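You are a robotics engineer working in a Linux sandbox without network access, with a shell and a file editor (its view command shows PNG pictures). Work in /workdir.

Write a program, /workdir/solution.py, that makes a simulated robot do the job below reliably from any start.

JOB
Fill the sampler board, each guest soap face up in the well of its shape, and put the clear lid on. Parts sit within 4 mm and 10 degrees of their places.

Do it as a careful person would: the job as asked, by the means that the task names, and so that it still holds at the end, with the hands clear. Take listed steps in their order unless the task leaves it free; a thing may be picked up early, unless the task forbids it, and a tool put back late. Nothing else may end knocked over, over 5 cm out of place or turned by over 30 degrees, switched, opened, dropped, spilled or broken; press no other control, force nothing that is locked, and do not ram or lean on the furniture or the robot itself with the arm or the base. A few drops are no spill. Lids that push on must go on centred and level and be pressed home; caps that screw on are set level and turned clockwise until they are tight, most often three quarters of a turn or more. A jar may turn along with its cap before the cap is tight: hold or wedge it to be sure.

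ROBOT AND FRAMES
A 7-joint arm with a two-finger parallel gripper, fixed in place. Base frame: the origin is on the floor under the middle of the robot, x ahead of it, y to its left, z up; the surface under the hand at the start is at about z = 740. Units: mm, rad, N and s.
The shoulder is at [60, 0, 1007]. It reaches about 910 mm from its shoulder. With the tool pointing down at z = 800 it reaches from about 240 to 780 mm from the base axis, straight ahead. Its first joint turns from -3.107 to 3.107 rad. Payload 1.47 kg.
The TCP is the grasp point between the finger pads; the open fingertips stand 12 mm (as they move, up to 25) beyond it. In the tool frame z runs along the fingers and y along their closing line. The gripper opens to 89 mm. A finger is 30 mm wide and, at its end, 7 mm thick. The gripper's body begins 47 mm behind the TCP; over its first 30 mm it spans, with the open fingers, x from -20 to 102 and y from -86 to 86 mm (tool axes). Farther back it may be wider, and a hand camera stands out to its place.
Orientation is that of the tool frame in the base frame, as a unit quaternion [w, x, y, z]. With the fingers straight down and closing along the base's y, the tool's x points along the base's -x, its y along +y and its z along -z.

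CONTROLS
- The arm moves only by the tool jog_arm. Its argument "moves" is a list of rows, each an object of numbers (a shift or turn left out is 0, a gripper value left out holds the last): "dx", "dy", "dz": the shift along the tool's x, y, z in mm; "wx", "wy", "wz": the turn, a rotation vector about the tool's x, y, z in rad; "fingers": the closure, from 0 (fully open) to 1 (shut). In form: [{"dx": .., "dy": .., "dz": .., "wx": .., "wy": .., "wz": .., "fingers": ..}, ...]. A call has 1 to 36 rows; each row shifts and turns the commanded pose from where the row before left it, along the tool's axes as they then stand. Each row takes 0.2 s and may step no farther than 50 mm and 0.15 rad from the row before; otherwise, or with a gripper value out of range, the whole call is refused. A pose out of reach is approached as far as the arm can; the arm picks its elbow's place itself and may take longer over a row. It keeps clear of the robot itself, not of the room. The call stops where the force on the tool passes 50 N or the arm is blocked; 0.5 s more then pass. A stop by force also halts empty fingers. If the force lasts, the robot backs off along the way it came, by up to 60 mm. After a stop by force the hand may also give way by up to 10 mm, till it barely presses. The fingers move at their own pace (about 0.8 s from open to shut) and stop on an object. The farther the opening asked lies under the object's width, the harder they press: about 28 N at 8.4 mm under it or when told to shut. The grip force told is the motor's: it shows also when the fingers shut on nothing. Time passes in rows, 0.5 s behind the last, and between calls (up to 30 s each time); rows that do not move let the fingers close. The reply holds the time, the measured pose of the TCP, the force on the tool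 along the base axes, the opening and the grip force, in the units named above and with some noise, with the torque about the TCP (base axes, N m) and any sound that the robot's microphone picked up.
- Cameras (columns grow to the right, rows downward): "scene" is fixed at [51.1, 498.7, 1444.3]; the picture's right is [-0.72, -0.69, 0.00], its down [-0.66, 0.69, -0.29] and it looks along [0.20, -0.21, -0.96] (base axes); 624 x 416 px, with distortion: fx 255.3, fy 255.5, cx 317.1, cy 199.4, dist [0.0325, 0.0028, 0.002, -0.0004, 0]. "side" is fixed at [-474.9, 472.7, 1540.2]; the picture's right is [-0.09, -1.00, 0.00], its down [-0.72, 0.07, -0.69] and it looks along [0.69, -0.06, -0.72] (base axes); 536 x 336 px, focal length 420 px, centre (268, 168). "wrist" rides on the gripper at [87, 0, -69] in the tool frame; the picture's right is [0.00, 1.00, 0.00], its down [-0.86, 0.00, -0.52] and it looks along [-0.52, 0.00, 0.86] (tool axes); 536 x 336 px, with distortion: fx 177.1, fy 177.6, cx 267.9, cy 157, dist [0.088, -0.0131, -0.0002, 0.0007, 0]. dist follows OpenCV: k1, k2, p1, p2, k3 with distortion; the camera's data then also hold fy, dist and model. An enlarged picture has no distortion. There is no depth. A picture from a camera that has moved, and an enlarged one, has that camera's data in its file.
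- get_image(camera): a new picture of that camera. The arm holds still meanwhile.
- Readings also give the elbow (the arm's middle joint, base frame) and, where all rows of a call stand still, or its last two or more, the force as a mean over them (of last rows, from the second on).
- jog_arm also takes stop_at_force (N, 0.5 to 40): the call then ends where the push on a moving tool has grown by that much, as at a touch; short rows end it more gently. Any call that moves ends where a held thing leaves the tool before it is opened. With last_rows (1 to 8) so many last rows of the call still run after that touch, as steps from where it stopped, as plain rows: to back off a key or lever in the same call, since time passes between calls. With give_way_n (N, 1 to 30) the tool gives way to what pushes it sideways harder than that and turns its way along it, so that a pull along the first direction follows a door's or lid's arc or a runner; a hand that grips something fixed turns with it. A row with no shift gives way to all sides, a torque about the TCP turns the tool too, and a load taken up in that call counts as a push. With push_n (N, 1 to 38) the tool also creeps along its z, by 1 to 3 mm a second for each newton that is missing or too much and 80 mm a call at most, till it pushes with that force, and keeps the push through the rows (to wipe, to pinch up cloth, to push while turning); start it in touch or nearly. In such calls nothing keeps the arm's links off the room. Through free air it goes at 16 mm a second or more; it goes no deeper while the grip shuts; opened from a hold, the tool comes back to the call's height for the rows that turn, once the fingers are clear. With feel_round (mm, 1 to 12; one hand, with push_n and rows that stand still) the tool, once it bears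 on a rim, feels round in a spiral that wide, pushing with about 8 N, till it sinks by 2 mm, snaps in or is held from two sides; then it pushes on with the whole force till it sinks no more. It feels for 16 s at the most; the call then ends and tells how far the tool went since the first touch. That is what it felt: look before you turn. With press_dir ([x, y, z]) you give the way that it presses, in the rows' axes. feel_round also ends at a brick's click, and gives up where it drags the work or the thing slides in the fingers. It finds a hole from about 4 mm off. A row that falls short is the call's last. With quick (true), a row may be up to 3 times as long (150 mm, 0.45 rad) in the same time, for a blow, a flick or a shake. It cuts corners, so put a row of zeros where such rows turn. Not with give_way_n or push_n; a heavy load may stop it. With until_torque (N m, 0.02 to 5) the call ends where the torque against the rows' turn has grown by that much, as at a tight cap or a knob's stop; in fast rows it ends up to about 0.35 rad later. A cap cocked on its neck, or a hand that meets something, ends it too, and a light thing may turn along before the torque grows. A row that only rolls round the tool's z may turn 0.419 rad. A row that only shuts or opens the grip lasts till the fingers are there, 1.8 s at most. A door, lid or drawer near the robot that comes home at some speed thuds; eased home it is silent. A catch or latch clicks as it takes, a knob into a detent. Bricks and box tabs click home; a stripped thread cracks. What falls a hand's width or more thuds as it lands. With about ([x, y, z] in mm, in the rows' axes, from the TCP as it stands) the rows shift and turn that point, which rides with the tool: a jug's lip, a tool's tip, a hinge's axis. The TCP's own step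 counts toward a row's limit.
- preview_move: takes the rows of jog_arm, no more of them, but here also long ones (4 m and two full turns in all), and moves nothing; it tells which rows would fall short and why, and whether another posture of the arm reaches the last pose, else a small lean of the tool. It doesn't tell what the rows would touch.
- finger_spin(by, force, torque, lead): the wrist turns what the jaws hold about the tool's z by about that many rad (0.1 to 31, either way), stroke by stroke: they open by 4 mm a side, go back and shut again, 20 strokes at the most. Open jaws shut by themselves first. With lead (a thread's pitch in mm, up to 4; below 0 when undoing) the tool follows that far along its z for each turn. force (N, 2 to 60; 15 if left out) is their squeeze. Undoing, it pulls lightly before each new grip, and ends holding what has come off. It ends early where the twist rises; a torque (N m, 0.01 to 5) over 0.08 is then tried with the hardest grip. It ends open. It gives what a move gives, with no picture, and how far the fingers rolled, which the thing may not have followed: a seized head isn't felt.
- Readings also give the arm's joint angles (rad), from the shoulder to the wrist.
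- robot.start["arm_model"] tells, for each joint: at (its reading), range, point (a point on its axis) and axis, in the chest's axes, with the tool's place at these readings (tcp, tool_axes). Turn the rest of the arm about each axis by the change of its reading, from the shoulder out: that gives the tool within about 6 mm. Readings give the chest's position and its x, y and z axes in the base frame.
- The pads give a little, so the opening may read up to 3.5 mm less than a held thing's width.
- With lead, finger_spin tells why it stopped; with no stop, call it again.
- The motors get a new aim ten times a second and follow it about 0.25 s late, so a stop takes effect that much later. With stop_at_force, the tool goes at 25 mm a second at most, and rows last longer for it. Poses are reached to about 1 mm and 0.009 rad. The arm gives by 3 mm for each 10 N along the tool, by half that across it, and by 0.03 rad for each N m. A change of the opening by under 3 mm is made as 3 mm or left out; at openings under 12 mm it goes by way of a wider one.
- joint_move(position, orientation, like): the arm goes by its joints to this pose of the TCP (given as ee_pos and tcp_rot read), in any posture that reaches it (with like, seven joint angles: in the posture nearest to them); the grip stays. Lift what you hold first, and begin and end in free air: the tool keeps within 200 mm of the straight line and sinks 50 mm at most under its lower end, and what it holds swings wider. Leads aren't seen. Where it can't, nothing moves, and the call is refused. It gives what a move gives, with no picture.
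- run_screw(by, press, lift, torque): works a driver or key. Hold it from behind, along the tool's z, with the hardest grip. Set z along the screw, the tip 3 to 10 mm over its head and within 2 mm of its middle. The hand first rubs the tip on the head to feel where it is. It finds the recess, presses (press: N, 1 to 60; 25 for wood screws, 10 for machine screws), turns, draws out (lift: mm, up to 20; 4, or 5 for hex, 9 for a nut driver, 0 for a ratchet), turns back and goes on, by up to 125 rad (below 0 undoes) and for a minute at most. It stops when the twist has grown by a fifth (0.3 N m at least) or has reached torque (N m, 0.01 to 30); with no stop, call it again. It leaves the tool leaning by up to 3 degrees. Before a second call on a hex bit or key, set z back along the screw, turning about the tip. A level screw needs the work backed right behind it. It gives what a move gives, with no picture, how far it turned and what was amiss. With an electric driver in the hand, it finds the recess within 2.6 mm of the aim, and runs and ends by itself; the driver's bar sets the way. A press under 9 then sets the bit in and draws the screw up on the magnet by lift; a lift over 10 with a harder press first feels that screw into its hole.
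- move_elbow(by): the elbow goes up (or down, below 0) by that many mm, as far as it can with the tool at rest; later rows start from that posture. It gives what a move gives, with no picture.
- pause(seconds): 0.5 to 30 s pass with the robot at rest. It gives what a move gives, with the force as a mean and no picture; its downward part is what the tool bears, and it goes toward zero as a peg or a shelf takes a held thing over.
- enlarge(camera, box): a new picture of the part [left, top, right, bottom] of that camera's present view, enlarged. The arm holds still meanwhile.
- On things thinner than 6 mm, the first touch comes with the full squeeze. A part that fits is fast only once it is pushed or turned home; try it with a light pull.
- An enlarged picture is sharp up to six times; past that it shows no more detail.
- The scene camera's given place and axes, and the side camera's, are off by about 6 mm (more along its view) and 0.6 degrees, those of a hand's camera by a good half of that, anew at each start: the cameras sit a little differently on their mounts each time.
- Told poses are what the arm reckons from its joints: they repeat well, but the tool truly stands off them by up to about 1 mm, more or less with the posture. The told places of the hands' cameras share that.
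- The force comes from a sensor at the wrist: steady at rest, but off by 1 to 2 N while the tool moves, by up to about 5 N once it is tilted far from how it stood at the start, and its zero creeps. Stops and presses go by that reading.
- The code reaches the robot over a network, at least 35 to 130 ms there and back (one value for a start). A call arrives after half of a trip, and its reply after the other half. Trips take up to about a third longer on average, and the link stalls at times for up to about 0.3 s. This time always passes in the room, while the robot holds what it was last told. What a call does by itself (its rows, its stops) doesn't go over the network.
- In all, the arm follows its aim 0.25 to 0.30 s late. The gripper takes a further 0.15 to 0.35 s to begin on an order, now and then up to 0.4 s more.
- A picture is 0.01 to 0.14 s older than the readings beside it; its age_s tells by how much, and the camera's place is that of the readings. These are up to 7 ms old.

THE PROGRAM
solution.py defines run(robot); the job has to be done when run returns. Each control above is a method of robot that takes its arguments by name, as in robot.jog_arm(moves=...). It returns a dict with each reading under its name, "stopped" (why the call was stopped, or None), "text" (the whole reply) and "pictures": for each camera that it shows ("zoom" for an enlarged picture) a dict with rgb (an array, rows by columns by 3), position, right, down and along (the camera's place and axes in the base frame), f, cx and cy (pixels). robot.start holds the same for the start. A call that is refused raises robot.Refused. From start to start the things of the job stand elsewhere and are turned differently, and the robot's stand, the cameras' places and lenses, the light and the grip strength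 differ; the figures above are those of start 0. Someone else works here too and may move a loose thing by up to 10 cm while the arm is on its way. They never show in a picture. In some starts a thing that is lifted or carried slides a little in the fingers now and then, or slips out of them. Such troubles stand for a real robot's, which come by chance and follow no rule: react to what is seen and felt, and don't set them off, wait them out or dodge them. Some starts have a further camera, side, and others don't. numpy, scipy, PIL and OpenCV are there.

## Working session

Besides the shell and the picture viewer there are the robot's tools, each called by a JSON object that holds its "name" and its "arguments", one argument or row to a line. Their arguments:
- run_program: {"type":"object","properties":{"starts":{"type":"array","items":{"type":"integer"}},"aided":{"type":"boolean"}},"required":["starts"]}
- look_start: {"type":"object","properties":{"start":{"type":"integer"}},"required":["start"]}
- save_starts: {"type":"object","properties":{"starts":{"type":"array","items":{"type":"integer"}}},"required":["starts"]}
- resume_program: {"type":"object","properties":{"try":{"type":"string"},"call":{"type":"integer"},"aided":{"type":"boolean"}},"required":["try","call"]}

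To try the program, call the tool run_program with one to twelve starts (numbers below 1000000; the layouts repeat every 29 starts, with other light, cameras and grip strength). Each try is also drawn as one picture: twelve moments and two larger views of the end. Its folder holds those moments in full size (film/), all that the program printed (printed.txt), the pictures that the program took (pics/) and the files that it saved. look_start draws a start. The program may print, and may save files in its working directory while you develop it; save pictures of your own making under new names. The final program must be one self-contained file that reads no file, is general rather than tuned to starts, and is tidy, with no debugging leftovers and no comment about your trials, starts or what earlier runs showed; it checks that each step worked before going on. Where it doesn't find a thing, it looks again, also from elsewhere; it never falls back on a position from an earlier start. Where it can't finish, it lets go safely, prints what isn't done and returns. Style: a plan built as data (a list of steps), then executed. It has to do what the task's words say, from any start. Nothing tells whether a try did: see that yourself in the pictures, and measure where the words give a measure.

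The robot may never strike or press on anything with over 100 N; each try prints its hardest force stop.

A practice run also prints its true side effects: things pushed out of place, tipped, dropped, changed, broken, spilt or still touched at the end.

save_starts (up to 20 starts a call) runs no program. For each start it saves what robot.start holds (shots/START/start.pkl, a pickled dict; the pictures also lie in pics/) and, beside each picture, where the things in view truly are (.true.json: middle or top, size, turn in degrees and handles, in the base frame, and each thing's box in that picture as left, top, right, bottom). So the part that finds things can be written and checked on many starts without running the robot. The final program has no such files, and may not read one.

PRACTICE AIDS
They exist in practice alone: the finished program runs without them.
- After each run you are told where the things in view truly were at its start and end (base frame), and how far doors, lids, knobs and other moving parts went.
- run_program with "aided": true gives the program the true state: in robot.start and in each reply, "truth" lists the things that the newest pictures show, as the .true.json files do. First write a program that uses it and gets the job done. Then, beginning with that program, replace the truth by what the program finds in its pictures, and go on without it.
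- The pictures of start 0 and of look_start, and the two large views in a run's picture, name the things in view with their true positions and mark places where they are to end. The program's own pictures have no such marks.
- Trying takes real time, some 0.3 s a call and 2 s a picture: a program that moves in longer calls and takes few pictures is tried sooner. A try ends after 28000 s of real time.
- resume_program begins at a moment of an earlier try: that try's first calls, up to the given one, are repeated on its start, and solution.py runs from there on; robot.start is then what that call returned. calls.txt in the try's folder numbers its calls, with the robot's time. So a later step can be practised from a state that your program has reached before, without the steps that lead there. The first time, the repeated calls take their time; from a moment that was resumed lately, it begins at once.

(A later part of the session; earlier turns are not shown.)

```bash
cd /workdir && sed -n 1,520p solution.py
```

```text
"""Fill the sampler board with its ten guest soaps and put the clear lid on.

Things are found by their tint and then measured by fitting their drawings to the edges in the
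hand camera's pictures. Poses are 4 x 4 matrices in the base frame; units are mm, rad and N.
"""
from collections import Counter, namedtuple
from contextlib import suppress
from functools import cached_property, lru_cache

import cv2
import numpy as np
from scipy import ndimage, optimize
from scipy.spatial.transform import Rotation


# ---------------------------------------------------------------- poses and polygons

def pose(position=(0, 0, 0), turn=(0, 0, 0)):
    """The pose at a position, turned by a rotation vector."""
    matrix = np.eye(4)
    matrix[:3, :3] = Rotation.from_rotvec(turn).as_matrix()
    matrix[:3, 3] = position
    return matrix


def level(position, yaw):
    return pose(position, (0, 0, yaw))


def raised(frame, by):
    return pose((0, 0, by)) @ frame


def inverse(frame):
    return np.linalg.inv(frame)


def apply(frame, points):
    return np.asarray(points) @ frame[:3, :3].T + frame[:3, 3]


def yaw_of(frame):
    return np.arctan2(frame[1, 0] - frame[0, 1], frame[0, 0] + frame[1, 1])


def tilt_of(frame):
    return np.arccos(np.clip(frame[2, 2], -1, 1))


def difference(frame, other):
    """Shift and rotation vector, in base axes, that lead from other to frame."""
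    turn = Rotation.from_matrix(frame[:3, :3] @ other[:3, :3].T).as_rotvec()
    return np.r_[frame[:3, 3] - other[:3, 3], turn]


def nudged(frame, by):
    """The frame shifted and turned about its own origin, in base axes."""
    result = pose(frame[:3, 3] + by[:3], by[3:])
    result[:3, :3] = result[:3, :3] @ frame[:3, :3]
    return result


def wrap(angle):
    return (angle + np.pi) % (2 * np.pi) - np.pi


def first(entry):
    return entry[0]


def norm(vectors):
    return np.linalg.norm(vectors, axis=-1)


def unit(vectors):
    return vectors / np.maximum(norm(vectors), 1e-9)[..., None]


def turned(points, angle):
    c, s = np.cos(angle), np.sin(angle)
    return np.asarray(points) @ np.array([[c, s], [-s, c]])


def at_height(points, z):
    return np.column_stack([points, np.broadcast_to(z, len(points))])


def grid(*steps):
    return np.stack(np.meshgrid(*steps), -1).reshape(-1, len(steps))


def rectangle(length, width):
    return np.array([[1, -1], [1, 1], [-1, 1], [-1, -1]]) * [length / 2, width / 2]


def symmetric(half, order):
    """The counter-clockwise polygon of which half a sector is given, clockwise from +y."""
    half = np.array(half, float).reshape(-1, 2)
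    sector = np.vstack([half[::-1], half * [-1, 1]])
    points = np.vstack([turned(sector, 2 * np.pi * k / order) for k in range(order)])
    return points[norm(points - np.roll(points, 1, 0)) > 0.2]


def along_edges(polygon, spacing):
    """Evenly spaced points on a counter-clockwise polygon, and its outward normals there."""
    sides = np.roll(polygon, -1, 0) - polygon
    ends = np.cumsum(norm(sides))
    stations = np.arange(spacing / 2, ends[-1], spacing)
    side = np.searchsorted(ends, stations)
    ways = unit(sides)[side]
    points = polygon[side] + sides[side] - ways * (ends[side] - stations)[:, None]
    return points, ways[:, ::-1] * [1, -1]


def inset(polygon, by, spacing):
    """Points and outward normals on the line that runs that far inside a polygon."""
    points, normals = along_edges(polygon, spacing)
    points = points - by * normals
    depths = [cv2.pointPolygonTest(np.float32(polygon), tuple(point), True) for point in points]
    keep = np.array(depths) > by - 0.1
    return points[keep], normals[keep]


def circle(radius):
    return symmetric([radius * np.sin(np.pi / 24), radius * np.cos(np.pi / 24)], 24)


def hull(points):
    return cv2.convexHull(np.float32(points))[:, 0].astype(float)


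def outside(polygon, points):
    """How far points lie outside a convex counter-clockwise polygon (below 0 inside)."""
    normals = unit(np.roll(polygon, -1, 0) - polygon)[:, ::-1] * [1, -1]
    return (np.asarray(points) @ normals.T - (normals * polygon).sum(1)).max(-1)


# ---------------------------------------------------------------- drawings of the things

TABLE_Z = 740.0
SOAP_HEIGHT = 24.0
PANEL_INSET, PANEL_Z = 4.0, 24.3           # the low wall of the raised panel on a soap's face
WELL_FLOOR, BOARD_TOP = 10.0, 21.0         # the lid rests at the height of the wells' floors
SINK = BOARD_TOP - WELL_FLOOR
SLAB = rectangle(298, 128)                 # the light plate with the wells
CASE = rectangle(306, 136)                 # the board's dark base, and the lid
LID_FRAME = (29.0, 33.0)                   # lower and upper height of the lid's gold frame
KNOB_WIDTH, KNOB_TOP = 28.0, 61.0
WOOD_TINT = (0.32, -0.24)


class Soap:
    """One soap and its well; a soap's origin lies in its underside.

    order is that of its symmetry, well the place (x, y, degrees) on the board, and tint the
    colour as log(R/G), log(B/G), less the same of the table. grips are the closing lines in
    degrees that hold it, each with a cost. shade is -1 for black and 1 for white, and bevels
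    are the radii of the lower and the upper edge.
    """

    tip_height, least_tip_height = 13.0, 3.5     # of the fingertips, in a grip from above
    play = 10.0                                  # how much wider the fingers open to take it
    press = 1.5                                  # how far past its seat the hand feels for it

    def __init__(self, name, order, well, tint, grips, outline, rim, shade=0, bevels=(0.7, 1.5)):
        self.name, self.order, self.tint = name, order, np.array(tint)
        self.shade, self.bevels = shade, bevels
        self.outline = symmetric(outline, order)
        self.hull = self.handle = hull(self.outline)
        self.panel = inset(self.outline, PANEL_INSET, 1.0)
        self.seat = level((well[0], well[1], WELL_FLOOR), np.radians(well[2]))
        self.rim = turned(symmetric(rim, order), np.radians(well[2])) + well[:2]
        self.turns = [level((0, 0, 0), 2 * np.pi * k / order) for k in range(order)]
        self.grips = {(mirror * degrees + 360 * k // order) % 180: cost
                      for degrees, cost in grips.items()
                      for k in range(order) for mirror in (1, -1)}

    def corners(self, frame, low=0.0):
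        return apply(frame, np.vstack([at_height(self.hull, z) for z in (low, SOAP_HEIGHT)]))

    def hides(self, frame):
        """The corners of each piece that can't be seen through."""
        return [self.corners(frame)]


class Lid:
    """The clear lid; its origin lies in the middle of its lower rim."""

    name, hull, handle = "lid", CASE, circle(KNOB_WIDTH / 2)
    grips = {0: 0, 30: 1, 150: 1, 60: 2, 120: 2, 90: 2}
    tip_height, least_tip_height = LID_FRAME[1] + 6, LID_FRAME[1] + 5
    play, press = 16.0, 5.0
    seat = level((0, 0, WELL_FLOOR), 0)
    turns = [np.eye(4), level((0, 0, 0), np.pi)]

    def corners(self, frame, low=0.0):
        return apply(frame, np.vstack([at_height(CASE, z) for z in (low, LID_FRAME[1])]))

    def hides(self, frame):
        """The corners of each piece that can't be seen through, the handle first."""
        knob = np.vstack([at_height(self.handle, z) for z in (LID_FRAME[1], KNOB_TOP)])
        bars = [np.vstack([at_height(ring[[k - 1, k]], z) for z in LID_FRAME
                           for ring in (CASE, rectangle(296, 126))]) for k in range(4)]
        return [apply(frame, piece) for piece in (knob, *bars)]


LID = Lid()
TURNED_OVER = pose((0, 0, SOAP_HEIGHT), (0, np.pi, 0))     # leaves a soap's outline as it is
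SOAPS = {soap.name: soap for soap in [
    Soap("moon", 1, (114, 30, -90), (-0.20, 0.40), {0: 0, 12: 0.5, 24: 2, 90: 5},
         [0, 4.9, 5.7, 5.8, 10.4, 8.2, 15.8, 13.3, 17.3, 14.3, 18.8, 14.4, 20.0, 13.5,
          21.1, 11.1, 22.0, 4.8, 21.4, -0.7, 19.2, -5.9, 15.7, -10.4, 10.7, -14.3,
          5.4, -16.4, 0, -17.1],
         [0, 6.1, 5.6, 7.0, 10.3, 9.3, 16.5, 15.7, 19.3, 15.6, 21.1, 13.9, 22.4, 10.5,
          23.1, 5.3, 22.3, -1.2, 20.0, -6.7, 16.3, -11.4, 11.3, -15.3, 5.9, -17.4, 0, -18.2]),
    Soap("star", 5, (-57, 30, 0), (0.26, -0.72), {90: 0},
         [0, 21.1, 1.4, 20.8, 2.2, 20.1, 6.9, 10.8, 7.4, 10.2], [2.5, 22.2, 8.1, 11.2]),
    Soap("triangle", 3, (57, -30, 0), (0.30, 0.54), {90: 0},
         [1.3, 23.2, 2.5, 22.4, 3.2, 21.5], [1.6, 24.5, 3.9, 22.5]),
    Soap("heart", 1, (-114, 30, 0), (1.02, 0.24), {90: 0, 40: 0, 0: 2},
         [0, 13.1, 1.8, 15.4, 5.2, 17.6, 9.3, 18.4, 13.4, 17.6, 16.9, 15.2, 19.2, 11.7,
          20.0, 7.6, 19.3, 3.4, 16.9, -0.1, 1.7, -18.1, 0, -18.9],
         [0, 14.9, 1.3, 16.4, 4.9, 18.8, 9.4, 19.5, 13.6, 18.7, 17.7, 16.0, 20.3, 12.1,
          21.2, 7.6, 20.4, 3.1, 18.0, -0.5, 2.3, -19.1, 0, -20.2], bevels=(0, 0)),
    Soap("hexagon", 6, (0, 30, 0), (0.54, -0.55), {0: 0}, [1.1, 20.4], [1.3, 21.6]),
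    Soap("clover", 4, (-114, -30, 0), (-0.16, -0.50), {45: 0, 0: 5},
         [0, 20.6, 5.0, 19.3, 8.7, 15.6, 10.1, 11.1], [0, 21.8, 5.7, 20.3, 9.7, 16.3, 11.2, 11.2]),
    Soap("diamond", 2, (114, -30, 0), (0.12, 0.04), {32: 0, 0: 5, 90: 8},
         [0, 24.8, 1.4, 24.5, 2.3, 23.6, 16.3, 1.1], [2.4, 25.9, 17.5, 1.4], shade=1),
    Soap("square", 4, (0, -30, 0), (0.10, 0.13), {0: 0, 45: 8},
         [14.0, 17.0, 16.1, 16.1], [14.2, 18.2, 17.0, 17.0], shade=-1),
    Soap("drop", 1, (-57, -30, 0), (-0.55, 0.08), {0: 0, 26: 0.3, 90: 6},
         [0, 22.6, 1.2, 22.2, 2.2, 20.9, 13.4, -1.5, 14.5, -7.1, 13.4, -12.6, 10.2, -17.3,
          5.5, -20.4, 0, -21.4],
         [0, 24.3, 2.1, 23.4, 14.5, -1.1, 15.7, -7.0, 14.5, -13.0, 11.1, -18.0, 6.0, -21.4,
          0, -22.6]),
    Soap("oval", 2, (57, 30, 0), (0.46, 0.22), {0: 0, 25: 5, 55: 8, 90: 6},
         [2.3, 22.5, 6.4, 20.4, 10.0, 16.2, 12.6, 10.4, 14.0, 3.8],
         [2.5, 23.7, 7.1, 21.2, 11.0, 16.8, 13.7, 10.7, 15.1, 3.8]),
]}


# ---------------------------------------------------------------- drawing of the robot

SHOULDER = np.array([60.0, 0.0, 1007.0])
UPPER_ARM, FOREARM, WRIST_OFFSET, HAND_LENGTH = 297.7, 351.2, 76.0, 246.7
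FOREARM_DROOP = 0.2225        # of the forearm's own axis, under the line from elbow to wrist
MAX_OPENING = 89.0
FINGER_HALF_WIDTH = 15.0
CAMERA_MOUNT = np.array([[0, -0.85594, -0.51707, 86.8], [1, 0, 0, 0],
                         [0, -0.51707, 0.85594, -69.7], [0, 0, 0, 1]])
CAMERA_AND_WRIST = np.array([[(36, -45, -110), (108, 45, -47)],
                             [(-115, -60, -290), (50, 60, -205)]])


def fingertip(opening):
    """How far the fingertips stand beyond the TCP."""
    return np.interp(opening, [0, 18, 36, 53, 71, 89], [24.5, 25.4, 24.7, 22.6, 18.5, 12.3])


def hand_boxes(opening):
    """Boxes (lower and upper corner, tool frame) that enclose the fingers and the body."""
    y, z, x = opening / 2, fingertip(opening), FINGER_HALF_WIDTH
    finger = np.array([[(-x, y, z - 50), (x, y + 7, z)],
                       [(-x + 2, y, z - 50), (x - 2, y + 12, z - 15)],
                       [(-x - 2, y + 2, -47), (x + 2, y + 22, z - 38)],
                       [(-x - 2, y + 2, -47), (x + 2, 70, z - 50)]])
    other = finger * [1, -1, 1]
    other[:, :, 1] = other[:, ::-1, 1]
    body = [[(-20, -86, -77), (36, 86, -47)], [(-70, -60, -170), (36, 60, -77)]]
    return np.vstack([finger, other, body])


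# ---------------------------------------------------------------- pictures

class View:
    """A picture with its camera. A view from the hand also knows where the fingers are."""

    def __init__(self, picture, table_tint=None, correction=np.eye(4), opening=None):
        self.rgb = np.float32(picture["rgb"])
        self.size = np.array(self.rgb.shape[1::-1])
        axes = np.column_stack([picture["right"], picture["down"], picture["along"]])
        self.told = pose(picture["position"], Rotation.from_matrix(axes).as_rotvec())
        self.frame = self.told @ correction
        self.eye = self.frame[:3, 3]
        self.focal = np.array([picture["f"], picture.get("fy", picture["f"])])
        self.centre = np.array([picture["cx"], picture["cy"]]) - 0.5
        self.dist = np.array(picture.get("dist", np.zeros(5)), float)
        self.opening = opening
        self.tool = self.told @ inverse(CAMERA_MOUNT)
        logs = np.log(cv2.GaussianBlur(self.rgb, (0, 0), 0.8) + 6)
        tint = logs[..., [0, 2]] - logs[..., [1]]
        self.light = logs.mean(2)
        self.table_tint = greenest_tint(tint) if table_tint is None else table_tint
        self.tint = tint - np.float32(self.table_tint)
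        self.table = norm(self.tint) < 0.05
        ground = self.table | (norm(self.tint - WOOD_TINT) < 0.08)
        self.light -= np.median(self.light[ground] if ground.any() else self.light)

    def project(self, points):
        """Pixels of points; those behind the camera land far outside the picture."""
        local = (np.asarray(points) - self.eye) @ self.frame[:3, :3]
        x, y = np.moveaxis(local[..., :2] / np.maximum(local[..., 2:], 1.0), -1, 0)
        k1, k2, p1, p2, k3 = self.dist
        r2 = np.minimum(x * x + y * y, 4.0)
        gain = 1 + r2 * (k1 + r2 * (k2 + r2 * k3))
        x, y, xn, yn = x * gain, y * gain, np.clip(x, -2, 2), np.clip(y, -2, 2)
        x = x + 2 * p1 * xn * yn + p2 * (r2 + 2 * xn * xn)
        y = y + 2 * p2 * xn * yn + p1 * (r2 + 2 * yn * yn)
        return np.clip(np.stack([x, y], -1) * self.focal + self.centre, -9000, 9000)

    def on_plane(self, pixels, z):
        """Where the rays of pixels meet a level plane; those that miss it land far away."""
        flat = (np.asarray(pixels, float).reshape(-1, 1, 2) - self.centre) / self.focal
        flat = cv2.undistortPoints(flat, np.eye(3), self.dist)[:, 0]
        rays = at_height(flat, 1.0) @ self.frame[:3, :3].T
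        return self.eye + rays * ((z - self.eye[2]) / np.minimum(rays[:, 2], -0.05))[:, None]

    def scale(self, point):
        """Pixels to the millimetre at a point."""
        return self.focal[0] / max((point - self.eye) @ self.frame[:3, 2], 20.0)

    def sample(self, image, pixels, border=cv2.BORDER_REPLICATE):
        return cv2.remap(image, np.float32(pixels), None, cv2.INTER_LINEAR, borderMode=border)

    def mask(self, polygons):
        image = np.zeros(self.light.shape, np.uint8)
        for polygon in polygons:
            cv2.fillPoly(image, [np.int32(np.round(polygon * 8))], 1, shift=3)
        return image

    def shows(self, points, also_behind=False):
        """Which points are in the picture and not hidden by (or seen against) the hand."""
        pixels = self.project(points)
        shown = ((pixels > 3) & (pixels < self.size - 4)).all(-1)
        if self.opening is None:
            return shown
        to_tool = inverse(self.tool)
        eye = apply(to_tool, self.eye)
        rays = apply(to_tool, points) - eye + 1e-9
        for low, high in hand_boxes(self.opening):
            cuts = (low - [2, 0, 2] - eye) / rays, (high + [2, 0, 2] - eye) / rays
            enter, leave = np.minimum(*cuts).max(-1), np.maximum(*cuts).min(-1)
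            shown &= ~((enter < leave) & (enter > 0) & (also_behind | (enter < 1)))
        return shown

    def likeness(self, tint, shade=0):
        """For each pixel, from 0 to 1, how well it matches a tint (and a shade)."""
        tint = np.asarray(tint)
        strength, way = norm(tint), unit(tint)
        along = self.tint @ way / strength
        across = self.tint @ [-way[1], way[0]] / (0.05 + 0.1 * strength)
        match = np.clip((along - 0.3) / 0.4, 0, 1) * np.exp(-(across / 1.3) ** 4)
        match *= np.clip((1.45 + 0.06 / strength - along) / 0.3, 0, 1)
        if shade:
            match *= np.clip(0.5 + shade * (self.light + 0.42 + 0.2 * shade) / 0.2, 0, 1)
        if shade > 0:
            overexposed = (self.rgb.max(2) > 250) & (self.rgb.mean(2) > 225)
            match = np.maximum(match, overexposed)
        return np.float32(match)

    def table_outline(self):
        """The convex outline, in pixels, of the larger patches of table."""
        clean = cv2.morphologyEx(np.uint8(self.table), cv2.MORPH_OPEN, np.ones((5, 5)))
        _, labels, stats, _ = cv2.connectedComponentsWithStats(clean)
        areas = np.r_[0, stats[1:, cv2.CC_STAT_AREA]]
        rows, columns = np.nonzero(areas[labels] > 0.1 * areas.max())
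        return hull(np.column_stack([columns, rows])) if len(rows) else None


def greenest_tint(tint):
    """The table's tint: the greenest of those that cover much of a wide picture."""
    edges = np.linspace(-0.6, 0.6, 121)
    counts = np.histogram2d(*tint.reshape(-1, 2).T, bins=(edges, edges))[0]
    share = ndimage.gaussian_filter(counts, 1.2)
    peaks = np.argwhere((share == ndimage.maximum_filter(share, 7)) & (share > 0.04 * share.max()))
    peak = edges[min(peaks, key=max)] + 0.005
    return np.median(tint[norm(tint - peak) < 0.04], axis=0)


# ---------------------------------------------------------------- finding things roughly

def patches_of(likeness):
    """Patches of a colour; a second, stricter pass parts them from the wood and the lid's frame."""
    for least, width in ((0.5, 3), (0.9, 9)):
        mask = cv2.morphologyEx(np.uint8(likeness > least), cv2.MORPH_OPEN, np.ones((width, width)))
        count, labels, stats, middles = cv2.connectedComponentsWithStats(mask)
        for label in range(1, count):
            _, _, across, down, area = stats[label]
            yield labels == label, area, max(across, down), middles[label]


def soap_sightings(view, soap):
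    """Patches that may be this soap, best first, as (score, middle in the base frame)."""
    table = view.table_outline()
    if table is None:
        return []
    ground = view.table | (view.likeness(WOOD_TINT) > 0.5)
    sightings = []
    for patch, area, span, pixel in patches_of(view.likeness(soap.tint, soap.shade)):
        middle = view.on_plane(pixel, TABLE_Z + SOAP_HEIGHT / 2)[0]
        if outside(table, pixel) > 2 or radius_of(middle) > 950:
            continue
        figures = [view.project(soap.corners(level((*middle[:2], TABLE_Z), yaw)))
                   for yaw in (0, 1, 2)]
        expected = max(np.mean([cv2.contourArea(np.float32(hull(f))) for f in figures]), 1.0)
        size = area / expected
        if not 0.2 < size < 1.7 or span > 2.2 * np.sqrt(expected) or not view.shows(middle, True):
            continue
        distance = ndimage.distance_transform_edt(~patch)
        free = ground[(distance > 2) & (distance < 3 + 0.25 * np.sqrt(expected))].mean()
        score = min(size / 0.7, 1.0, 1.2 / size) * (free if soap.shade else 0.6 + 0.4 * free)
        if score > 0.3:
            sightings.append((score, middle))
    return sorted(sightings, key=first, reverse=True)


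def match_from_above(view, evidence, z, pattern, near, within):
    """The score and the level pose at which a pattern fits the evidence best, seen from above.

    pattern(points) weighs points of the thing's own plane; a score of 1 is a perfect match.
    """
    cell = 4.0
    table = view.table_outline()
    if table is None:
        return 0.0, None
    steps = np.arange(-within - 180, within + 181, cell)
    points = at_height(grid(steps, steps) + near[:2], z)
    pixels = view.project(points)
    usable = view.shows(points, also_behind=True) & (outside(table, pixels) < 40)
    blurred = cv2.GaussianBlur(evidence, (0, 0), max(0.4 * cell * view.scale(near), 0.3))
    above = view.sample(blurred, pixels.reshape(len(steps), -1, 2))
    above *= usable.reshape(above.shape)
    own = np.arange(-180, 181, cell)
    weights = np.float32(pattern(grid(own, own)).reshape(len(own), -1))
    weights = np.where(weights > 0, weights / weights[weights > 0].sum(),
                       weights / -weights[weights < 0].sum())
    best = (0.0, None)
    for degrees in np.arange(0, 180, 2.0):
        spin = cv2.getRotationMatrix2D(((len(own) - 1) / 2,) * 2, -degrees, 1)
        template = cv2.warpAffine(weights, spin, weights.shape)
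        _, score, _, corner = cv2.minMaxLoc(cv2.matchTemplate(above, template, cv2.TM_CCORR))
        if score > best[0]:
            middle = near[:2] - within + np.array(corner) * cell
            best = (score, level((*middle, TABLE_Z), np.radians(degrees)))
    return best


def find_board(view, near, within):
    """The score and rough pose, but for half a turn, of what looks most like the board."""
    def pattern(points):
        edge = outside(SLAB, points)
        to_well = np.min([norm(points - soap.seat[:2, 3]) for soap in SOAPS.values()], axis=0)
        return 1.0 * ((edge < 0) & (to_well > 22)) - ((edge > 0) & (edge < 20) | (to_well < 12))

    return match_from_above(
        view, view.likeness(WOOD_TINT), TABLE_Z + BOARD_TOP, pattern, near, within)


def find_lid(view, near, within, board, lift=0.0):
    """The score and rough pose of what looks most like the lid, if it lay lift above the table."""
    def pattern(points):
        off_frame = np.abs(outside(CASE, points) + 2.5)
        return 1.0 * (off_frame < 5) - ((off_frame > 9) & (off_frame < 19))

    gold = np.clip((view.tint[..., 0] - view.tint[..., 1] - 0.08) / 0.3, 0, 1)
    if board is not None:
        around = along_edges(rectangle(340, 170), 10)[0]
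        on_board = view.mask([view.project(apply(board, at_height(around, WELL_FLOOR)))])
        gold = np.where(on_board, np.clip((-view.tint[..., 1] - 0.35) / 0.15, 0, 1), gold)
    height = TABLE_Z + LID_FRAME[1] + lift
    score, frame = match_from_above(view, gold, height, pattern, near, within)
    return score, None if frame is None else raised(frame, lift)


# ---------------------------------------------------------------- measuring things by their edges

Fit = namedtuple("Fit", "frame quality count")
# contour(frame) gives points on a thing's edges and the directions across them, in its own frame.
# An edge is a "step" in colour, a "dark" or "bright" line, or the "border" of the map inside.
Target = namedtuple("Target", "view contour kind inside", defaults=[None])


def prism_edges(polygon, spacing, eye, heights, bevels=(0.0, 0.0)):
    """Where a prism's rims border its outline, seen from eye (all in the prism's frame).

    Gives the points, the outward normals of their planes of sight, and which are upper edges.
    """
    points, normals = along_edges(polygon, spacing)
    facing = ((eye[:2] - points) * normals).sum(1) > 0
    low = np.flatnonzero(facing != (eye[2] < heights[0]))
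    high = np.flatnonzero(facing != (eye[2] > heights[1]))
    points, normals = points[np.r_[low, high]], normals[np.r_[low, high]]
    upper = np.arange(len(points)) >= len(low)
    bevel = np.where(upper, bevels[1], bevels[0])
    core = at_height(points - normals * bevel[:, None],
                     np.where(upper, heights[1] - bevel, heights[0] + bevel))
    across = unit(np.cross(at_height(normals[:, ::-1] * [-1, 1], 0.0), core - eye))
    across *= np.sign((across * at_height(normals, 2.0 * upper - 1)).sum(1))[:, None]
    return core + across * bevel[:, None], across, upper


def upright_edges(polygon, spacing, eye, heights):
    """The points and normals on those upright corners of a prism that border its outline."""
    after = unit(np.roll(polygon, -1, 0) - polygon)[:, ::-1] * [1, -1]
    before = np.roll(after, 1, 0)
    sight = polygon - eye[:2]
    convex = before[:, 0] * after[:, 1] > before[:, 1] * after[:, 0]
    grazed = convex & ((sight * after).sum(1) * (sight * before).sum(1) < 0)
    across = unit(sight[grazed, ::-1] * [1, -1])
    across *= np.sign((across * (after + before)[grazed]).sum(1))[:, None]
    zs = np.arange(heights[0] + 2, heights[1] - 2, spacing)
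    points = at_height(np.repeat(polygon[grazed], len(zs), 0), np.tile(zs, grazed.sum()))
    return points, at_height(np.repeat(across, len(zs), 0), 0.0)


def soap_mask(view, soap, frame):
    """The pixels that a soap covers."""
    low, high = (view.project(apply(frame, at_height(soap.outline, z)))
                 for z in (0.3, SOAP_HEIGHT - 0.6))
```

```bash
cd /workdir && sed -n 520,1100p solution.py
```

```text
                 for z in (0.3, SOAP_HEIGHT - 0.6))
    sides = np.stack([low, np.roll(low, 1, 0), np.roll(high, 1, 0), high], 1)
    return view.mask([low, high, *sides])


def covered(view, mask, points):
    return view.sample(mask, view.project(points)[None])[0] > 0


def soap_targets(views, soap, upper_only=False):
    """A soap's outline and the panel on its face; of a seated soap only the upper part counts."""
    return [target for view in views
            for target in (outline_target(view, soap, upper_only), panel_target(view, soap))]


def outline_target(view, soap, upper_only=False):
    def contour(frame):
        eye = apply(inverse(frame), view.eye)
        heights = (0.0, SOAP_HEIGHT)
        points, across, upper = prism_edges(soap.outline, 1.0, eye, heights, soap.bevels)
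        if upper_only:
            points, across = points[upper], across[upper]
        else:
            more = upright_edges(soap.outline, 1.5, eye, heights)
            points, across = np.vstack([points, more[0]]), np.vstack([across, more[1]])
        beside = apply(frame, points + across * (0.6 + 1.5 / view.scale(frame[:3, 3])))
        keep = view.shows(apply(frame, points), also_behind=soap.shade < 0)
        keep &= ~covered(view, soap_mask(view, soap, frame), beside)
        return points[keep], across[keep]

    return Target(view, contour, "step")


def panel_target(view, soap, kind="dark"):
    """The panel's low wall, a thin line where it faces the camera; dark on an upright soap."""
    wall, normals = at_height(soap.panel[0], PANEL_Z), at_height(soap.panel[1], 0.0)

    def contour(frame):
        sight = unit(apply(inverse(frame), view.eye) - wall)
        keep = ((sight * normals).sum(1) > 0.2) & (sight[:, 2] > 0.18)
        keep &= view.shows(apply(frame, wall))
        return wall[keep], unit(np.cross(normals[:, [1, 0, 2]] * [-1, 1, 0], sight))[keep]

    return Target(view, contour, kind)


def board_target(view, filled=(), in_front=()):
    """The slab's edges and the rims of the empty wells; in_front: points of things in the way."""
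    def contour(frame):
        eye = apply(inverse(frame), view.eye)
        points, across, upper = prism_edges(SLAB, 3.0, eye, (BOARD_TOP, BOARD_TOP))
        parts = [(points[upper], across[upper])]
        hidden = list(in_front)
        for soap in SOAPS.values():
            if soap.name in filled:
                hidden.append(soap.corners(frame @ soap.seat, BOARD_TOP - WELL_FLOOR))
            else:
                points, across, _ = prism_edges(soap.rim, 2.0, eye, (BOARD_TOP, BOARD_TOP))
                parts.append((points, -across))
        points, across = (np.vstack(part) for part in zip(*parts))
        mask = view.mask([hull(view.project(corners)) for corners in hidden])
        placed = apply(frame, points)
        keep = view.shows(placed) & ~covered(view, cv2.dilate(mask, np.ones((9, 9))), placed)
        return points[keep], across[keep]

    wood = view.likeness(WOOD_TINT)
    usual = np.percentile(view.light[wood > 0.5], 60) if (wood > 0.5).any() else 0.0
    lit = np.clip((view.light - usual + 0.9) / 0.6, 0, 1)
    return Target(view, contour, "border", np.float32(wood * lit))


def lid_target(view):
    """The outer edge of the lid's gold frame."""
    def contour(frame):
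        points, across, _ = prism_edges(CASE, 2.0, apply(inverse(frame), view.eye), LID_FRAME)
        keep = view.shows(apply(frame, points))
        return points[keep], across[keep]

    gold = np.clip((-view.tint[..., 1] - 0.2) / 0.25, 0, 1) * (view.tint[..., 0] > -0.05)
    return Target(view, contour, "border", np.float32(gold))


def normals_in(view, frame, across):
    """The directions in the picture that lead outward from a contour."""
    return unit((across @ frame[:3, :3].T @ view.frame[:3, :3])[:, :2])


def edge_offsets(target, pixels, normals, reach):
    """How far outward of each pixel the thing's edge lies, and how clear it is (0 to 1)."""
    def slope(profile, width, order=1):
        return ndimage.gaussian_filter1d(profile, width, axis=1, order=order, mode="nearest")

    view = target.view
    offsets = np.arange(-reach - 4, reach + 4.1, 0.5)
    lines = pixels[:, None] + normals[:, None] * offsets[:, None]
    sideways = normals[:, None, ::-1] * [1, -1]
    colours = np.mean([view.sample(view.rgb, lines + k * sideways) for k in (-2, -1, 0, 1, 2)], 0)
    change = norm(slope(colours ** 2.2, 1.2))
    if target.kind == "border":
        width = max(2.4, reach / 4)
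        clear = -slope(view.sample(target.inside, lines), width) * width * 2.9
    else:
        if target.kind != "step":
            bend = slope(colours.mean(2), 2.2, order=2)
            change = np.maximum(bend if target.kind == "dark" else -bend, 0)
        clear = norm(slope(colours, 2.0)) / 3.0 if target.kind == "step" else change / 0.6
        clear = np.where(clear >= ndimage.maximum_filter1d(clear, 5), np.tanh(clear), 0)
    best = (clear * np.exp(-(offsets / (1.5 * reach)) ** 2)).argmax(1)
    change *= np.exp(-((offsets - offsets[best, None]) / 2.5) ** 4)
    change = np.maximum(change - 0.5 * change.max(1, keepdims=True), 0) + 1e-9
    return change @ offsets / change.sum(1), np.clip(clear[np.arange(len(best)), best], 0, 1)


def fit(targets, guess, spread, reach, axes=np.eye(4)):
    """Fit a thing's pose to its edges, which are at first looked for up to reach mm away.

    spread says how far the pose may stray from the guess: three shifts along and three turns
    about the given axes. The quality is the share of the contour that has an edge on it.
    """
    axes = np.kron(np.eye(2), axes[:3, :3])
    stiffness = axes @ np.diag(1 / np.square(spread)) @ axes.T
    frame, quality, count = guess, 0, 0
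    for share in (1, 1, 0.7, 0.5, 0.35, 0.2, 0.1, 0, 0, 0):
        matrix, vector = stiffness.copy(), stiffness @ difference(guess, frame)
        hits = count = 0
        for target in targets:
            view = target.view
            points, across = target.contour(frame)
            if len(points) < 8:
                continue
            points, normals = apply(frame, points), normals_in(view, frame, across)
            scale = view.scale(points.mean(0))
            pixels, span = view.project(points), max(share * reach * scale, 3.0)
            offsets, clear = edge_offsets(target, pixels, normals, span)
            moves = np.stack([((view.project(points + shift) - pixels) * normals).sum(1) / 0.1
                              for shift in np.eye(3) * 0.1], 1)
            rows = np.hstack([moves, np.cross(points - frame[:3, 3], moves)])
            weights = np.clip((clear - 0.25) / 0.35, 0, 1) / (1 + (offsets / (0.3 * span)) ** 2)
            matrix += rows.T @ (rows * weights[:, None]) / 4
            vector += rows.T @ (offsets * weights) / 4
            hits += ((clear > 0.35) & (np.abs(offsets) < max(1.2, 0.3 * scale))).sum()
            count += len(points)
        frame = nudged(frame, np.linalg.solve(matrix, vector))
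        quality = hits / max(count, 40)
    return Fit(frame, quality, count)


def edge_maps(view, slack):
    """For eight directions, how clear an edge across it lies within slack pixels."""
    smooth = cv2.GaussianBlur(view.rgb, (0, 0), 1.2)
    down, right = np.gradient(smooth, axis=(0, 1))
    slopes = np.array([norm(np.cos(angle) * right + np.sin(angle) * down)
                       for angle in np.arange(8) * np.pi / 8], np.float32)
    clear = np.clip((slopes - 1.5 * np.roll(slopes, 4, 0) - 1.0) / 3.0, 0, 1)
    disc = cv2.getStructuringElement(cv2.MORPH_ELLIPSE, (2 * int(slack) + 1,) * 2)
    return np.array([cv2.GaussianBlur(cv2.dilate(part, disc), (0, 0), slack / 2) for part in clear])


def search(targets, guesses, shifts, slack, count=5):
    """The guesses, each at its best shift, with most edges within slack mm of their contour."""
    middle = apply(guesses[0], (0, 0, SOAP_HEIGHT / 2))
    found, totals = np.zeros((len(guesses), len(shifts))), np.zeros((len(guesses), 1))
    for view, contour, _, _ in targets:
        centre, size = view.project(middle), view.scale(middle)
        edges = edge_maps(view, max(slack * size, 1.0))
        centres = np.float32(view.project(middle + shifts))[:, None]
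        sizes = np.float32([view.scale(middle + shift) for shift in shifts])[:, None, None]
        for index, frame in enumerate(guesses):
            points, across = (part[::2] for part in contour(frame))
            normals = normals_in(view, frame, across)
            directions = np.round(np.arctan2(normals[:, 1], normals[:, 0]) / np.pi * 8).astype(int)
            figure = np.float32((view.project(apply(frame, points)) - centre) / size)
            pixels = np.clip(centres + sizes * figure + 0.5, 0, view.size - 1).astype(int)
            found[index] += edges[directions % 8, pixels[..., 1], pixels[..., 0]].sum(1)
            totals[index] += len(points)
    scores = (found / np.maximum(totals, 20)).max(1)
    return [pose(shifts[found[index].argmax()]) @ guesses[index]
            for index in np.argsort(-scores)[:count]]


def face_likeness(view, soap, frame):
    """How much of the place of a soap's face has its colour."""
    face = apply(frame, at_height(np.vstack([soap.panel[0], soap.panel[0] / 2]), SOAP_HEIGHT))
    face = face[view.shows(face)]
    colour = view.likeness(soap.tint, soap.shade)
    return view.sample(colour, view.project(face)[None]).mean() if len(face) else 0.0


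UNMOVED = (0.4, 0.4, 0.3, 0.001, 0.001, 0.002)
ON_TABLE = (20, 20, 0.3, 0.001, 0.001, 0.5)
IN_WELL = (0.7, 0.7, 0.4, 0.005, 0.005, 0.03)
IN_HAND = (2, 0.5, 2, 0.01, 0.05, 0.03)       # along and about the tool's axes
FREE = (20, 20, 20, 0.1, 0.1, 0.5)


def fit_standing_soap(view, soap, near, within):
    """The pose of a soap that stands level, within so many mm of a point under its middle."""
    targets = soap_targets([view], soap)
    steps = np.arange(-within, within + 0.1, 1.5)
    guesses = [level(near, yaw) for yaw in np.arange(0, 2 * np.pi / soap.order, np.pi / 30)]
    guesses = search(targets, guesses, grid(steps, steps, [0]), 1.0)
    return best_fit(fit(targets, guess, ON_TABLE, 2) for guess in guesses)


def colour_area(view, soap, near):
    """How many square millimetres of a close view clearly have the soap's colour."""
    return (view.likeness(soap.tint, soap.shade) > 0.9).sum() / view.scale(near) ** 2


def middle_of_colour(views, soap, near):
    """The point, within 45 mm of near, that has the soap's colour round it in all the views."""
    steps = np.arange(-45, 46, 3.0)
    points = near + grid(steps, steps, np.arange(-3, 49, 3.0))
    scores = np.ones(len(points))
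    for view in views:
        colour = view.likeness(soap.tint, soap.shade)
        colour = cv2.GaussianBlur(colour, (0, 0), 10 * view.scale(near))
        scores *= 0.03 + view.sample(colour, view.project(points)[None], cv2.BORDER_CONSTANT)[0]
    return points[scores.argmax()]


def orientations(soap, step):
    """Turns about step apart that give all of a soap's outlines; either side may be its face."""
    for tilt in np.linspace(0, np.pi / 2, round(np.pi / 2 / step) + 1):
        sweep = np.pi if tilt == np.pi / 2 else 2 * np.pi
        for way in np.linspace(0, sweep, round(sweep * np.sin(tilt) / step) or 1, endpoint=False):
            tilted = pose(turn=tilt * np.array([np.cos(way), np.sin(way), 0]))
            for yaw in np.arange(0, 2 * np.pi / soap.order - 0.01, step):
                yield tilted @ level((0, 0, 0), yaw)


def fit_fallen_soap(views, soap, near):
    """The pose of a soap that may lie any way up, on the table or on other things."""
    targets = [outline_target(view, soap) for view in views]
    middle = pose(middle_of_colour(views, soap, near))
    guesses = [middle @ turn @ pose((0, 0, -SOAP_HEIGHT / 2))
               for turn in orientations(soap, np.pi / 12)]
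    steps = np.arange(-7.5, 7.6, 2.5)
    guesses = search(targets, guesses, grid(steps, steps, np.arange(-15, 5.1, 2.5)), 1.8, 20)
    found = best_fit(fit(targets, guess, FREE, 3) for guess in guesses)
    frame = max((found.frame, found.frame @ TURNED_OVER),
                key=lambda frame: sum(panel_evidence(view, soap, frame) for view in views))
    return found._replace(frame=frame)


def panel_evidence(view, soap, frame):
    """Above 0 where the view shows the panel on the side that the pose takes for the face."""
    frame = fit([outline_target(view, soap)], frame, (1, 1, 1, 0.01, 0.01, 0.01), 1.5).frame
    dark, bright = (fit([panel_target(view, soap, kind)], frame, (0.05,) * 3 + (0.001,) * 3, 0)
                    for kind in ("dark", "bright"))
    return (dark.quality + bright.quality) * max(dark.count, 40) - 0.35 * dark.count


def fit_soap_again(view, soap, guess):
    """The pose of a soap at rest that was measured before, if from farther away."""
    targets, steps = soap_targets([view], soap), np.arange(-6, 6.1, 1.5)
    found = fit(targets, guess, ON_TABLE, 1.5)
    if found.quality > 0.85:
        return found
    guesses = [nudged(guess, np.r_[np.zeros(5), yaw]) for yaw in (-0.2, -0.1, 0, 0.1, 0.2)]
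    guesses = search(targets, guesses, grid(steps, steps, [0]), 1.0, 3)
    return best_fit([found] + [fit(targets, guess, ON_TABLE, 2) for guess in guesses])


def fit_held_soap(view, soap, guess):
    """The pose of a soap between the fingers, where it may have slid along the pads."""
    targets, axes = soap_targets([view], soap), view.tool[:3, :3]
    found = fit(targets, guess, IN_HAND, 1, view.tool)
    if found.quality > 0.85:
        return found
    middle = pose(apply(guess, (0, 0, SOAP_HEIGHT / 2)))
    guesses = [middle @ pose(turn=axes @ (0, tilt, yaw)) @ inverse(middle) @ guess
               for tilt in np.arange(-0.6, 0.61, 0.06) for yaw in (-0.1, 0, 0.1)]
    shifts = grid(np.arange(-12, 12.1, 1.2), [0], np.arange(-6, 12.1, 1.2)) @ axes.T
    slid = best_fit(fit(targets, guess, IN_HAND, 1.5, view.tool)
                    for guess in search(targets, guesses, shifts, 0.8, 8))
    return slid if slid.quality > found.quality + 0.08 else found


def fit_held_lid(views, guess):
    """The pose of the lid, held by its knob, where it may have slid or swung."""
    targets, tool = [lid_target(view) for view in views], views[0].tool
    found = fit(targets, guess, IN_HAND, 3, tool)
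    if found.quality > 0.85:
        return found
    knob = pose(apply(guess, (0, 0, KNOB_TOP - 8)))
    swings = [knob @ pose(turn=tool[:3, :3] @ (0, tilt, yaw)) @ inverse(knob)
              for tilt in (-0.3, -0.15, 0, 0.15, 0.3) for yaw in (-0.15, 0, 0.15)]
    loose = (6, 0.7, 6, 0.02, 0.2, 0.2)
    return best_fit([found] + [fit(targets, swing @ guess, loose, 12, tool) for swing in swings])


def fit_fallen_lid(views, guesses):
    """The pose of a lid that may lie askew on the board."""
    targets, top = [lid_target(view) for view in views], pose((0, 0, LID_FRAME[1]))
    tilts = [(0, 0, 0), (0.15, 0, 0), (-0.15, 0, 0), (0, 0.08, 0), (0, -0.08, 0)]
    found = best_fit(fit(targets, guess @ top @ pose(turn=tilt) @ inverse(top), FREE, 20)
                     for guess in guesses for tilt in tilts)
    return fit(targets, found.frame, FREE, 5)


def best_fit(fits):
    return max(fits, key=lambda result: result.quality)


def solve_mount(views, boards):
    """The hand camera's true place on its mount, from the board as fitted in several views.

    Gives the correction of the camera's pose, the board's pose and the largest disagreement.
    """
    corners = at_height(SLAB, BOARD_TOP)
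    seen = [apply(inverse(view.frame) @ board, corners) for view, board in zip(views, boards)]

    def misses(x):
        mount, board = pose(x[:3], x[3:6]), level(x[6:9], x[9])
        return np.array([apply(view.told @ mount, points) - apply(board, corners)
                         for view, points in zip(views, seen)])

    def costs(x):
        return np.r_[misses(x).ravel() / 0.6, x[:3] / 4, x[3:6] / 0.01, (x[8] - TABLE_Z) / 1.5]

    guess = np.r_[np.zeros(6), boards[-1][:3, 3], yaw_of(boards[-1])]
    x = optimize.least_squares(costs, guess, x_scale="jac").x
    return pose(x[:3], x[3:6]), level(x[6:9], x[9]), norm(misses(x)).max()


# ---------------------------------------------------------------- moving the arm

DOWN = pose(turn=(np.pi, 0, 0))
MAX_STRETCH = 644.0
Reach = namedtuple("Reach", "stretch bend roll")


def tool_pose(position, heading, lean=0.0):
    """Fingers down with the camera toward heading; a lean raises the camera's side."""
    return level(position, heading) @ DOWN @ pose(turn=(0, lean, 0))


def backed(tool, by):
    return tool @ pose((0, 0, -by))


def withdrawn(tool):
    """Where the hand goes from a part it has let go; a finger under the part must not lift it."""
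    if abs(tool[2, 1]) < 0.5:
        return backed(tool, 30)
    return pose(-35 * unit(tool[:3, 2] * [1, 1, 0])) @ tool


def radius_of(point):
    return np.hypot(point[0] - SHOULDER[0], point[1] - SHOULDER[1])


def azimuth_of(point):
    return np.arctan2(point[1] - SHOULDER[1], point[0] - SHOULDER[0])


def around_shoulder(radius, azimuth, z):
    return np.r_[SHOULDER[:2] + turned([radius, 0], azimuth), z]


def posture_of(tool):
    """The tool's tilt (two angles) and roll, as seen along the outstretched arm."""
    axes = (level((0, 0, 0), -azimuth_of(tool[:3, 3])) @ tool)[:3, :3]
    tilt = unit(np.cross([0, 0, -1], axes[:, 2])) * np.arccos(np.clip(-axes[2, 2], -1, 1))
    x = Rotation.from_rotvec(-tilt).apply(axes[:, 0])
    return np.array([tilt[0], tilt[1], np.arctan2(x[1], x[0])])


def with_posture(position, posture):
    tilted = level(position, azimuth_of(position)) @ pose(turn=(*posture[:2], 0))
    return tilted @ tool_pose((0, 0, 0), posture[2])


def arm_for(tool):
    """How long the arm is for this pose with its elbow up, and how the wrist bends and rolls."""
    axis = tool[:3, 2]
    flange = tool[:3, 3] - HAND_LENGTH * axis - SHOULDER
    forearm = unit(flange * [1, 1, 0])
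    for _ in range(3):
        offset = unit(forearm - axis * (forearm @ axis))
        wrist = flange - WRIST_OFFSET * offset
        stretch = norm(wrist)
        fold = (stretch ** 2 + FOREARM ** 2 - UPPER_ARM ** 2) / (2 * stretch * FOREARM)
        pitch = np.arcsin(wrist[2] / stretch) - np.arccos(np.clip(fold, -1, 1)) - FOREARM_DROOP
        forearm = np.r_[unit(wrist[:2]) * np.cos(pitch), np.sin(pitch)]
    return Reach(stretch, np.arccos(forearm @ axis),
                 np.arctan2(offset @ tool[:3, 1], offset @ tool[:3, 0]))


def is_cramped(tool):
    return min(radius_of(tool[:3, 3]), radius_of(tool[:3, 3] - HAND_LENGTH * tool[:3, 2])) < 190


def within_reach(tool):
    """The pose, shifted toward or away from the shoulder as far as the arm needs it."""
    outward = pose(around_shoulder(4.0, azimuth_of(tool[:3, 3]), SHOULDER[2]) - SHOULDER)
    while arm_for(tool).stretch > MAX_STRETCH and not is_cramped(tool):
        tool = inverse(outward) @ tool
    while is_cramped(tool):
        tool = outward @ tool
    return tool


def viewpoint(point, distance, roll, lean, slant):
    """A pose whose camera sees the point from that distance and slant off the vertical."""
    heading = azimuth_of(point) + roll
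    eye = point + distance * np.r_[turned([np.sin(slant), 0], heading), np.cos(slant)]
    return tool_pose(eye, heading, lean) @ pose(-CAMERA_MOUNT[:3, 3])


def way_between(start, end, wrist_roll):
    """Closely spaced poses on a straight way that gives the robot's own stand a wide berth.

    The wrist rolls from wrist_roll the way that keeps it inside its range.
    """
    ends = np.array([start[:3, 3], end[:3, 3]])
    postures = np.array([posture_of(start), posture_of(end)])
    if abs(wrap(postures[1, 2] - postures[0, 2])) < 0.2:
        wrist_roll = postures[1, 2]
    postures[0, 2] = wrist_roll + wrap(postures[0, 2] - wrist_roll)
    berths = np.minimum([radius_of(point) for point in ends], 360)
    length = norm(ends[1] - ends[0])
    count = int(min(4 * length, 100 + length / 2) + 60 * norm(postures[1] - postures[0])) + 2
    for share in np.linspace(0, 1, count)[1:-1]:
        mix = np.array([1 - share, share])
        point = mix @ ends
        point = around_shoulder(max(radius_of(point), mix @ berths), azimuth_of(point), point[2])
        yield with_posture(point, mix @ postures)
    yield end


class Arm:
    """Turns poses into rows of jog_arm and keeps track of the commanded pose."""

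    def __init__(self, robot):
        self.robot = robot
        self.read(robot.start)
        self.aim = self.tool

    def read(self, reply):
        w, x, y, z = reply["tcp_rot"]
        self.tool = pose(reply["ee_pos"], Rotation.from_quat([x, y, z, w]).as_rotvec())
        self.opening, self.stopped = reply["opening"], reply["stopped"]
        self.twist, self.wrist_roll = abs(reply["joint angles"][2]), -reply["joint angles"][6]

    def rows_along(self, stops, step):
        """Rows that lead through the poses in turn, none of them longer than step."""
        def row(start, end):
            shift = inverse(start) @ end
            return np.r_[shift[:3, 3], Rotation.from_matrix(shift[:3, :3]).as_rotvec()]

        rows, start = [], self.aim
        for stop in stops:
            last = start
            for point in way_between(start, stop, self.wrist_roll):
                longer = row(start, point)
                if norm(longer[:3]) > step or norm(longer[3:]) > 0.14:
                    rows.append(row(start, last))
                    start = last
                last = point
            if np.abs(row(start, stop)).max() > 1e-6:
                rows.append(row(start, stop))
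            start = stop
        return [dict(zip(("dx", "dy", "dz", "wx", "wy", "wz"), map(float, row))) for row in rows]

    def move(self, *stops, opening=None, step=40.0, touch=None):
        """Go through poses, or with touch until that force is felt. Tells whether it got there."""
        rows = self.rows_along(stops, step) + [{"dx": 0.0} for _ in range(1 if touch else 2)]
        if opening is not None:
            rows[0]["fingers"] = closure(opening)
        guard = {"stop_at_force": touch} if touch else {}
        for sent in range(0, len(rows), 36):
            self.read(self.robot.jog_arm(moves=rows[sent:sent + 36], **guard))
            if self.stopped:
                break
        miss = difference(self.tool, stops[-1])
        arrived = not self.stopped and norm(miss[:3]) < 3 and norm(miss[3:]) < 0.03
        self.aim = nudged(stops[-1], 0.2 * miss) if arrived else self.tool
        return arrived

    def set_fingers(self, opening):
        self.read(self.robot.jog_arm(moves=[{"fingers": closure(opening)}] + [{"dx": 0.0}] * 3))

    def untwist(self, tool):
        """Go by the joints to an upright pose in free air, in the posture with the elbow up."""
        x, y, z, w = map(float, Rotation.from_matrix(tool[:3, :3]).as_quat())
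        like = [float(azimuth_of(tool[:3, 3])), 0.3, 0.0, 1.7, 0.0, 1.1, 0.0]
        self.read(self.robot.joint_move(
            position=tool[:3, 3].tolist(), orientation=[w, x, y, z], like=like))
        self.aim = self.tool


def closure(opening):
    return float(np.clip(1 - opening / MAX_OPENING, 0, 1))


# ---------------------------------------------------------------- choosing a grip

# tool is the tool's pose in the part's frame, and rest the part's pose as this grip puts it down.
Grip = namedtuple("Grip", "tool width cost rest")
Move = namedtuple("Move", "cost grip seat stop")     # ends in a seat or at a stop on the table
NO_MOVE = Move(np.inf, None, None, None)
Obstacle = namedtuple("Obstacle", "outline top")

TIP_MARGIN = 1.5       # kept between the fingertips and the board
RELEASE_PLAY = 5.0
LIFT = 65.0
MAX_LEAN = {"camera up": 1.0, "camera down": 0.55, "sideways": 0.85}


def obstacle(frame, outline, height):
    return Obstacle(apply(frame, at_height(outline, 0.0))[:, :2], frame[2, 3] + height)


@lru_cache(maxsize=None)
def hand_points(opening):
    """Points on the surface of the hand, in the tool frame."""
    points = []
    for low, high in np.vstack([hand_boxes(opening), CAMERA_AND_WRIST]):
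        counts = np.clip(np.ceil((high - low) / 4) + 1, 2, 9).astype(int)
        box = grid(*map(np.linspace, low, high, counts))
        points.append(box[((box == low) | (box == high)).any(1)])
    return np.vstack(points)


def clearance(tool, opening, obstacles):
    """The least distance between the hand and the obstacles, up to 10 mm."""
    points = apply(tool, hand_points(round(opening)))
    least = 10.0
    for outline, top in obstacles:
        low = points[points[:, 2] < top + least]
        if len(low):
            least = min(least, np.maximum(outside(outline, low[:, :2]), low[:, 2] - top).min())
    return least


def foot_of(tool, opening):
    """The height of the fingers' lowest corner."""
    tips = at_height(rectangle(2 * FINGER_HALF_WIDTH, opening + 14), fingertip(opening))
    return apply(tool, tips)[:, 2].min()


def release_height(tool, width):
    """How far above the well's floor a part has to be let go; tool is in the part's frame."""
    return max(SINK + TIP_MARGIN - foot_of(tool, width), 0.0)


def closing_lines(part):
    """For each way to pinch a part's outline: the tool's heading, the middle, width and cost."""
    for degrees, cost in part.grips.items():
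        for heading in np.radians([degrees + 90, degrees - 90]):
            x, y = turned(part.handle, -heading).T
            touching = [x[y < y.min() + 0.4], x[y > y.max() - 0.4]]
            middle = (max(map(min, touching)) + min(map(max, touching))) / 2
            yield heading, turned([middle, (y.min() + y.max()) / 2], heading), np.ptp(y), cost


@lru_cache(maxsize=None)
def upright_grips(part):
    """The grips from above the face, upright or leaning for more reach."""
    grips, pivot = [], part.tip_height + 4
    for heading, centre, width, cost in closing_lines(part):
        for lean in np.arange(0, 0.91, 0.075):
            dip = FINGER_HALF_WIDTH * np.sin(lean)
            beyond = (pivot - max(part.tip_height, part.least_tip_height + dip)) / np.cos(lean)
            tool = backed(tool_pose((*centre, pivot), heading, lean), fingertip(width) - beyond)
            grips.append(Grip(tool, width, cost, np.eye(4)))
    return grips


@lru_cache(maxsize=None)
def righting_grips(soap):
    """The grips from all sides, for a soap that has fallen over or lies in a tight place."""
    grips, half = [], SOAP_HEIGHT / 2
    for heading, centre, width, cost in closing_lines(soap):
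        for lean in np.arange(-np.pi, np.pi, np.pi / 18):
            for overlap, aside in grid([8, 13], [-7, 0, 7]):
                beyond = overlap - half * abs(np.cos(lean))
                tool = tool_pose((*centre, half), heading, lean) @ pose((aside, 0, beyond))
                limit = MAX_LEAN["camera up" if lean > 0 else "camera down"]
```

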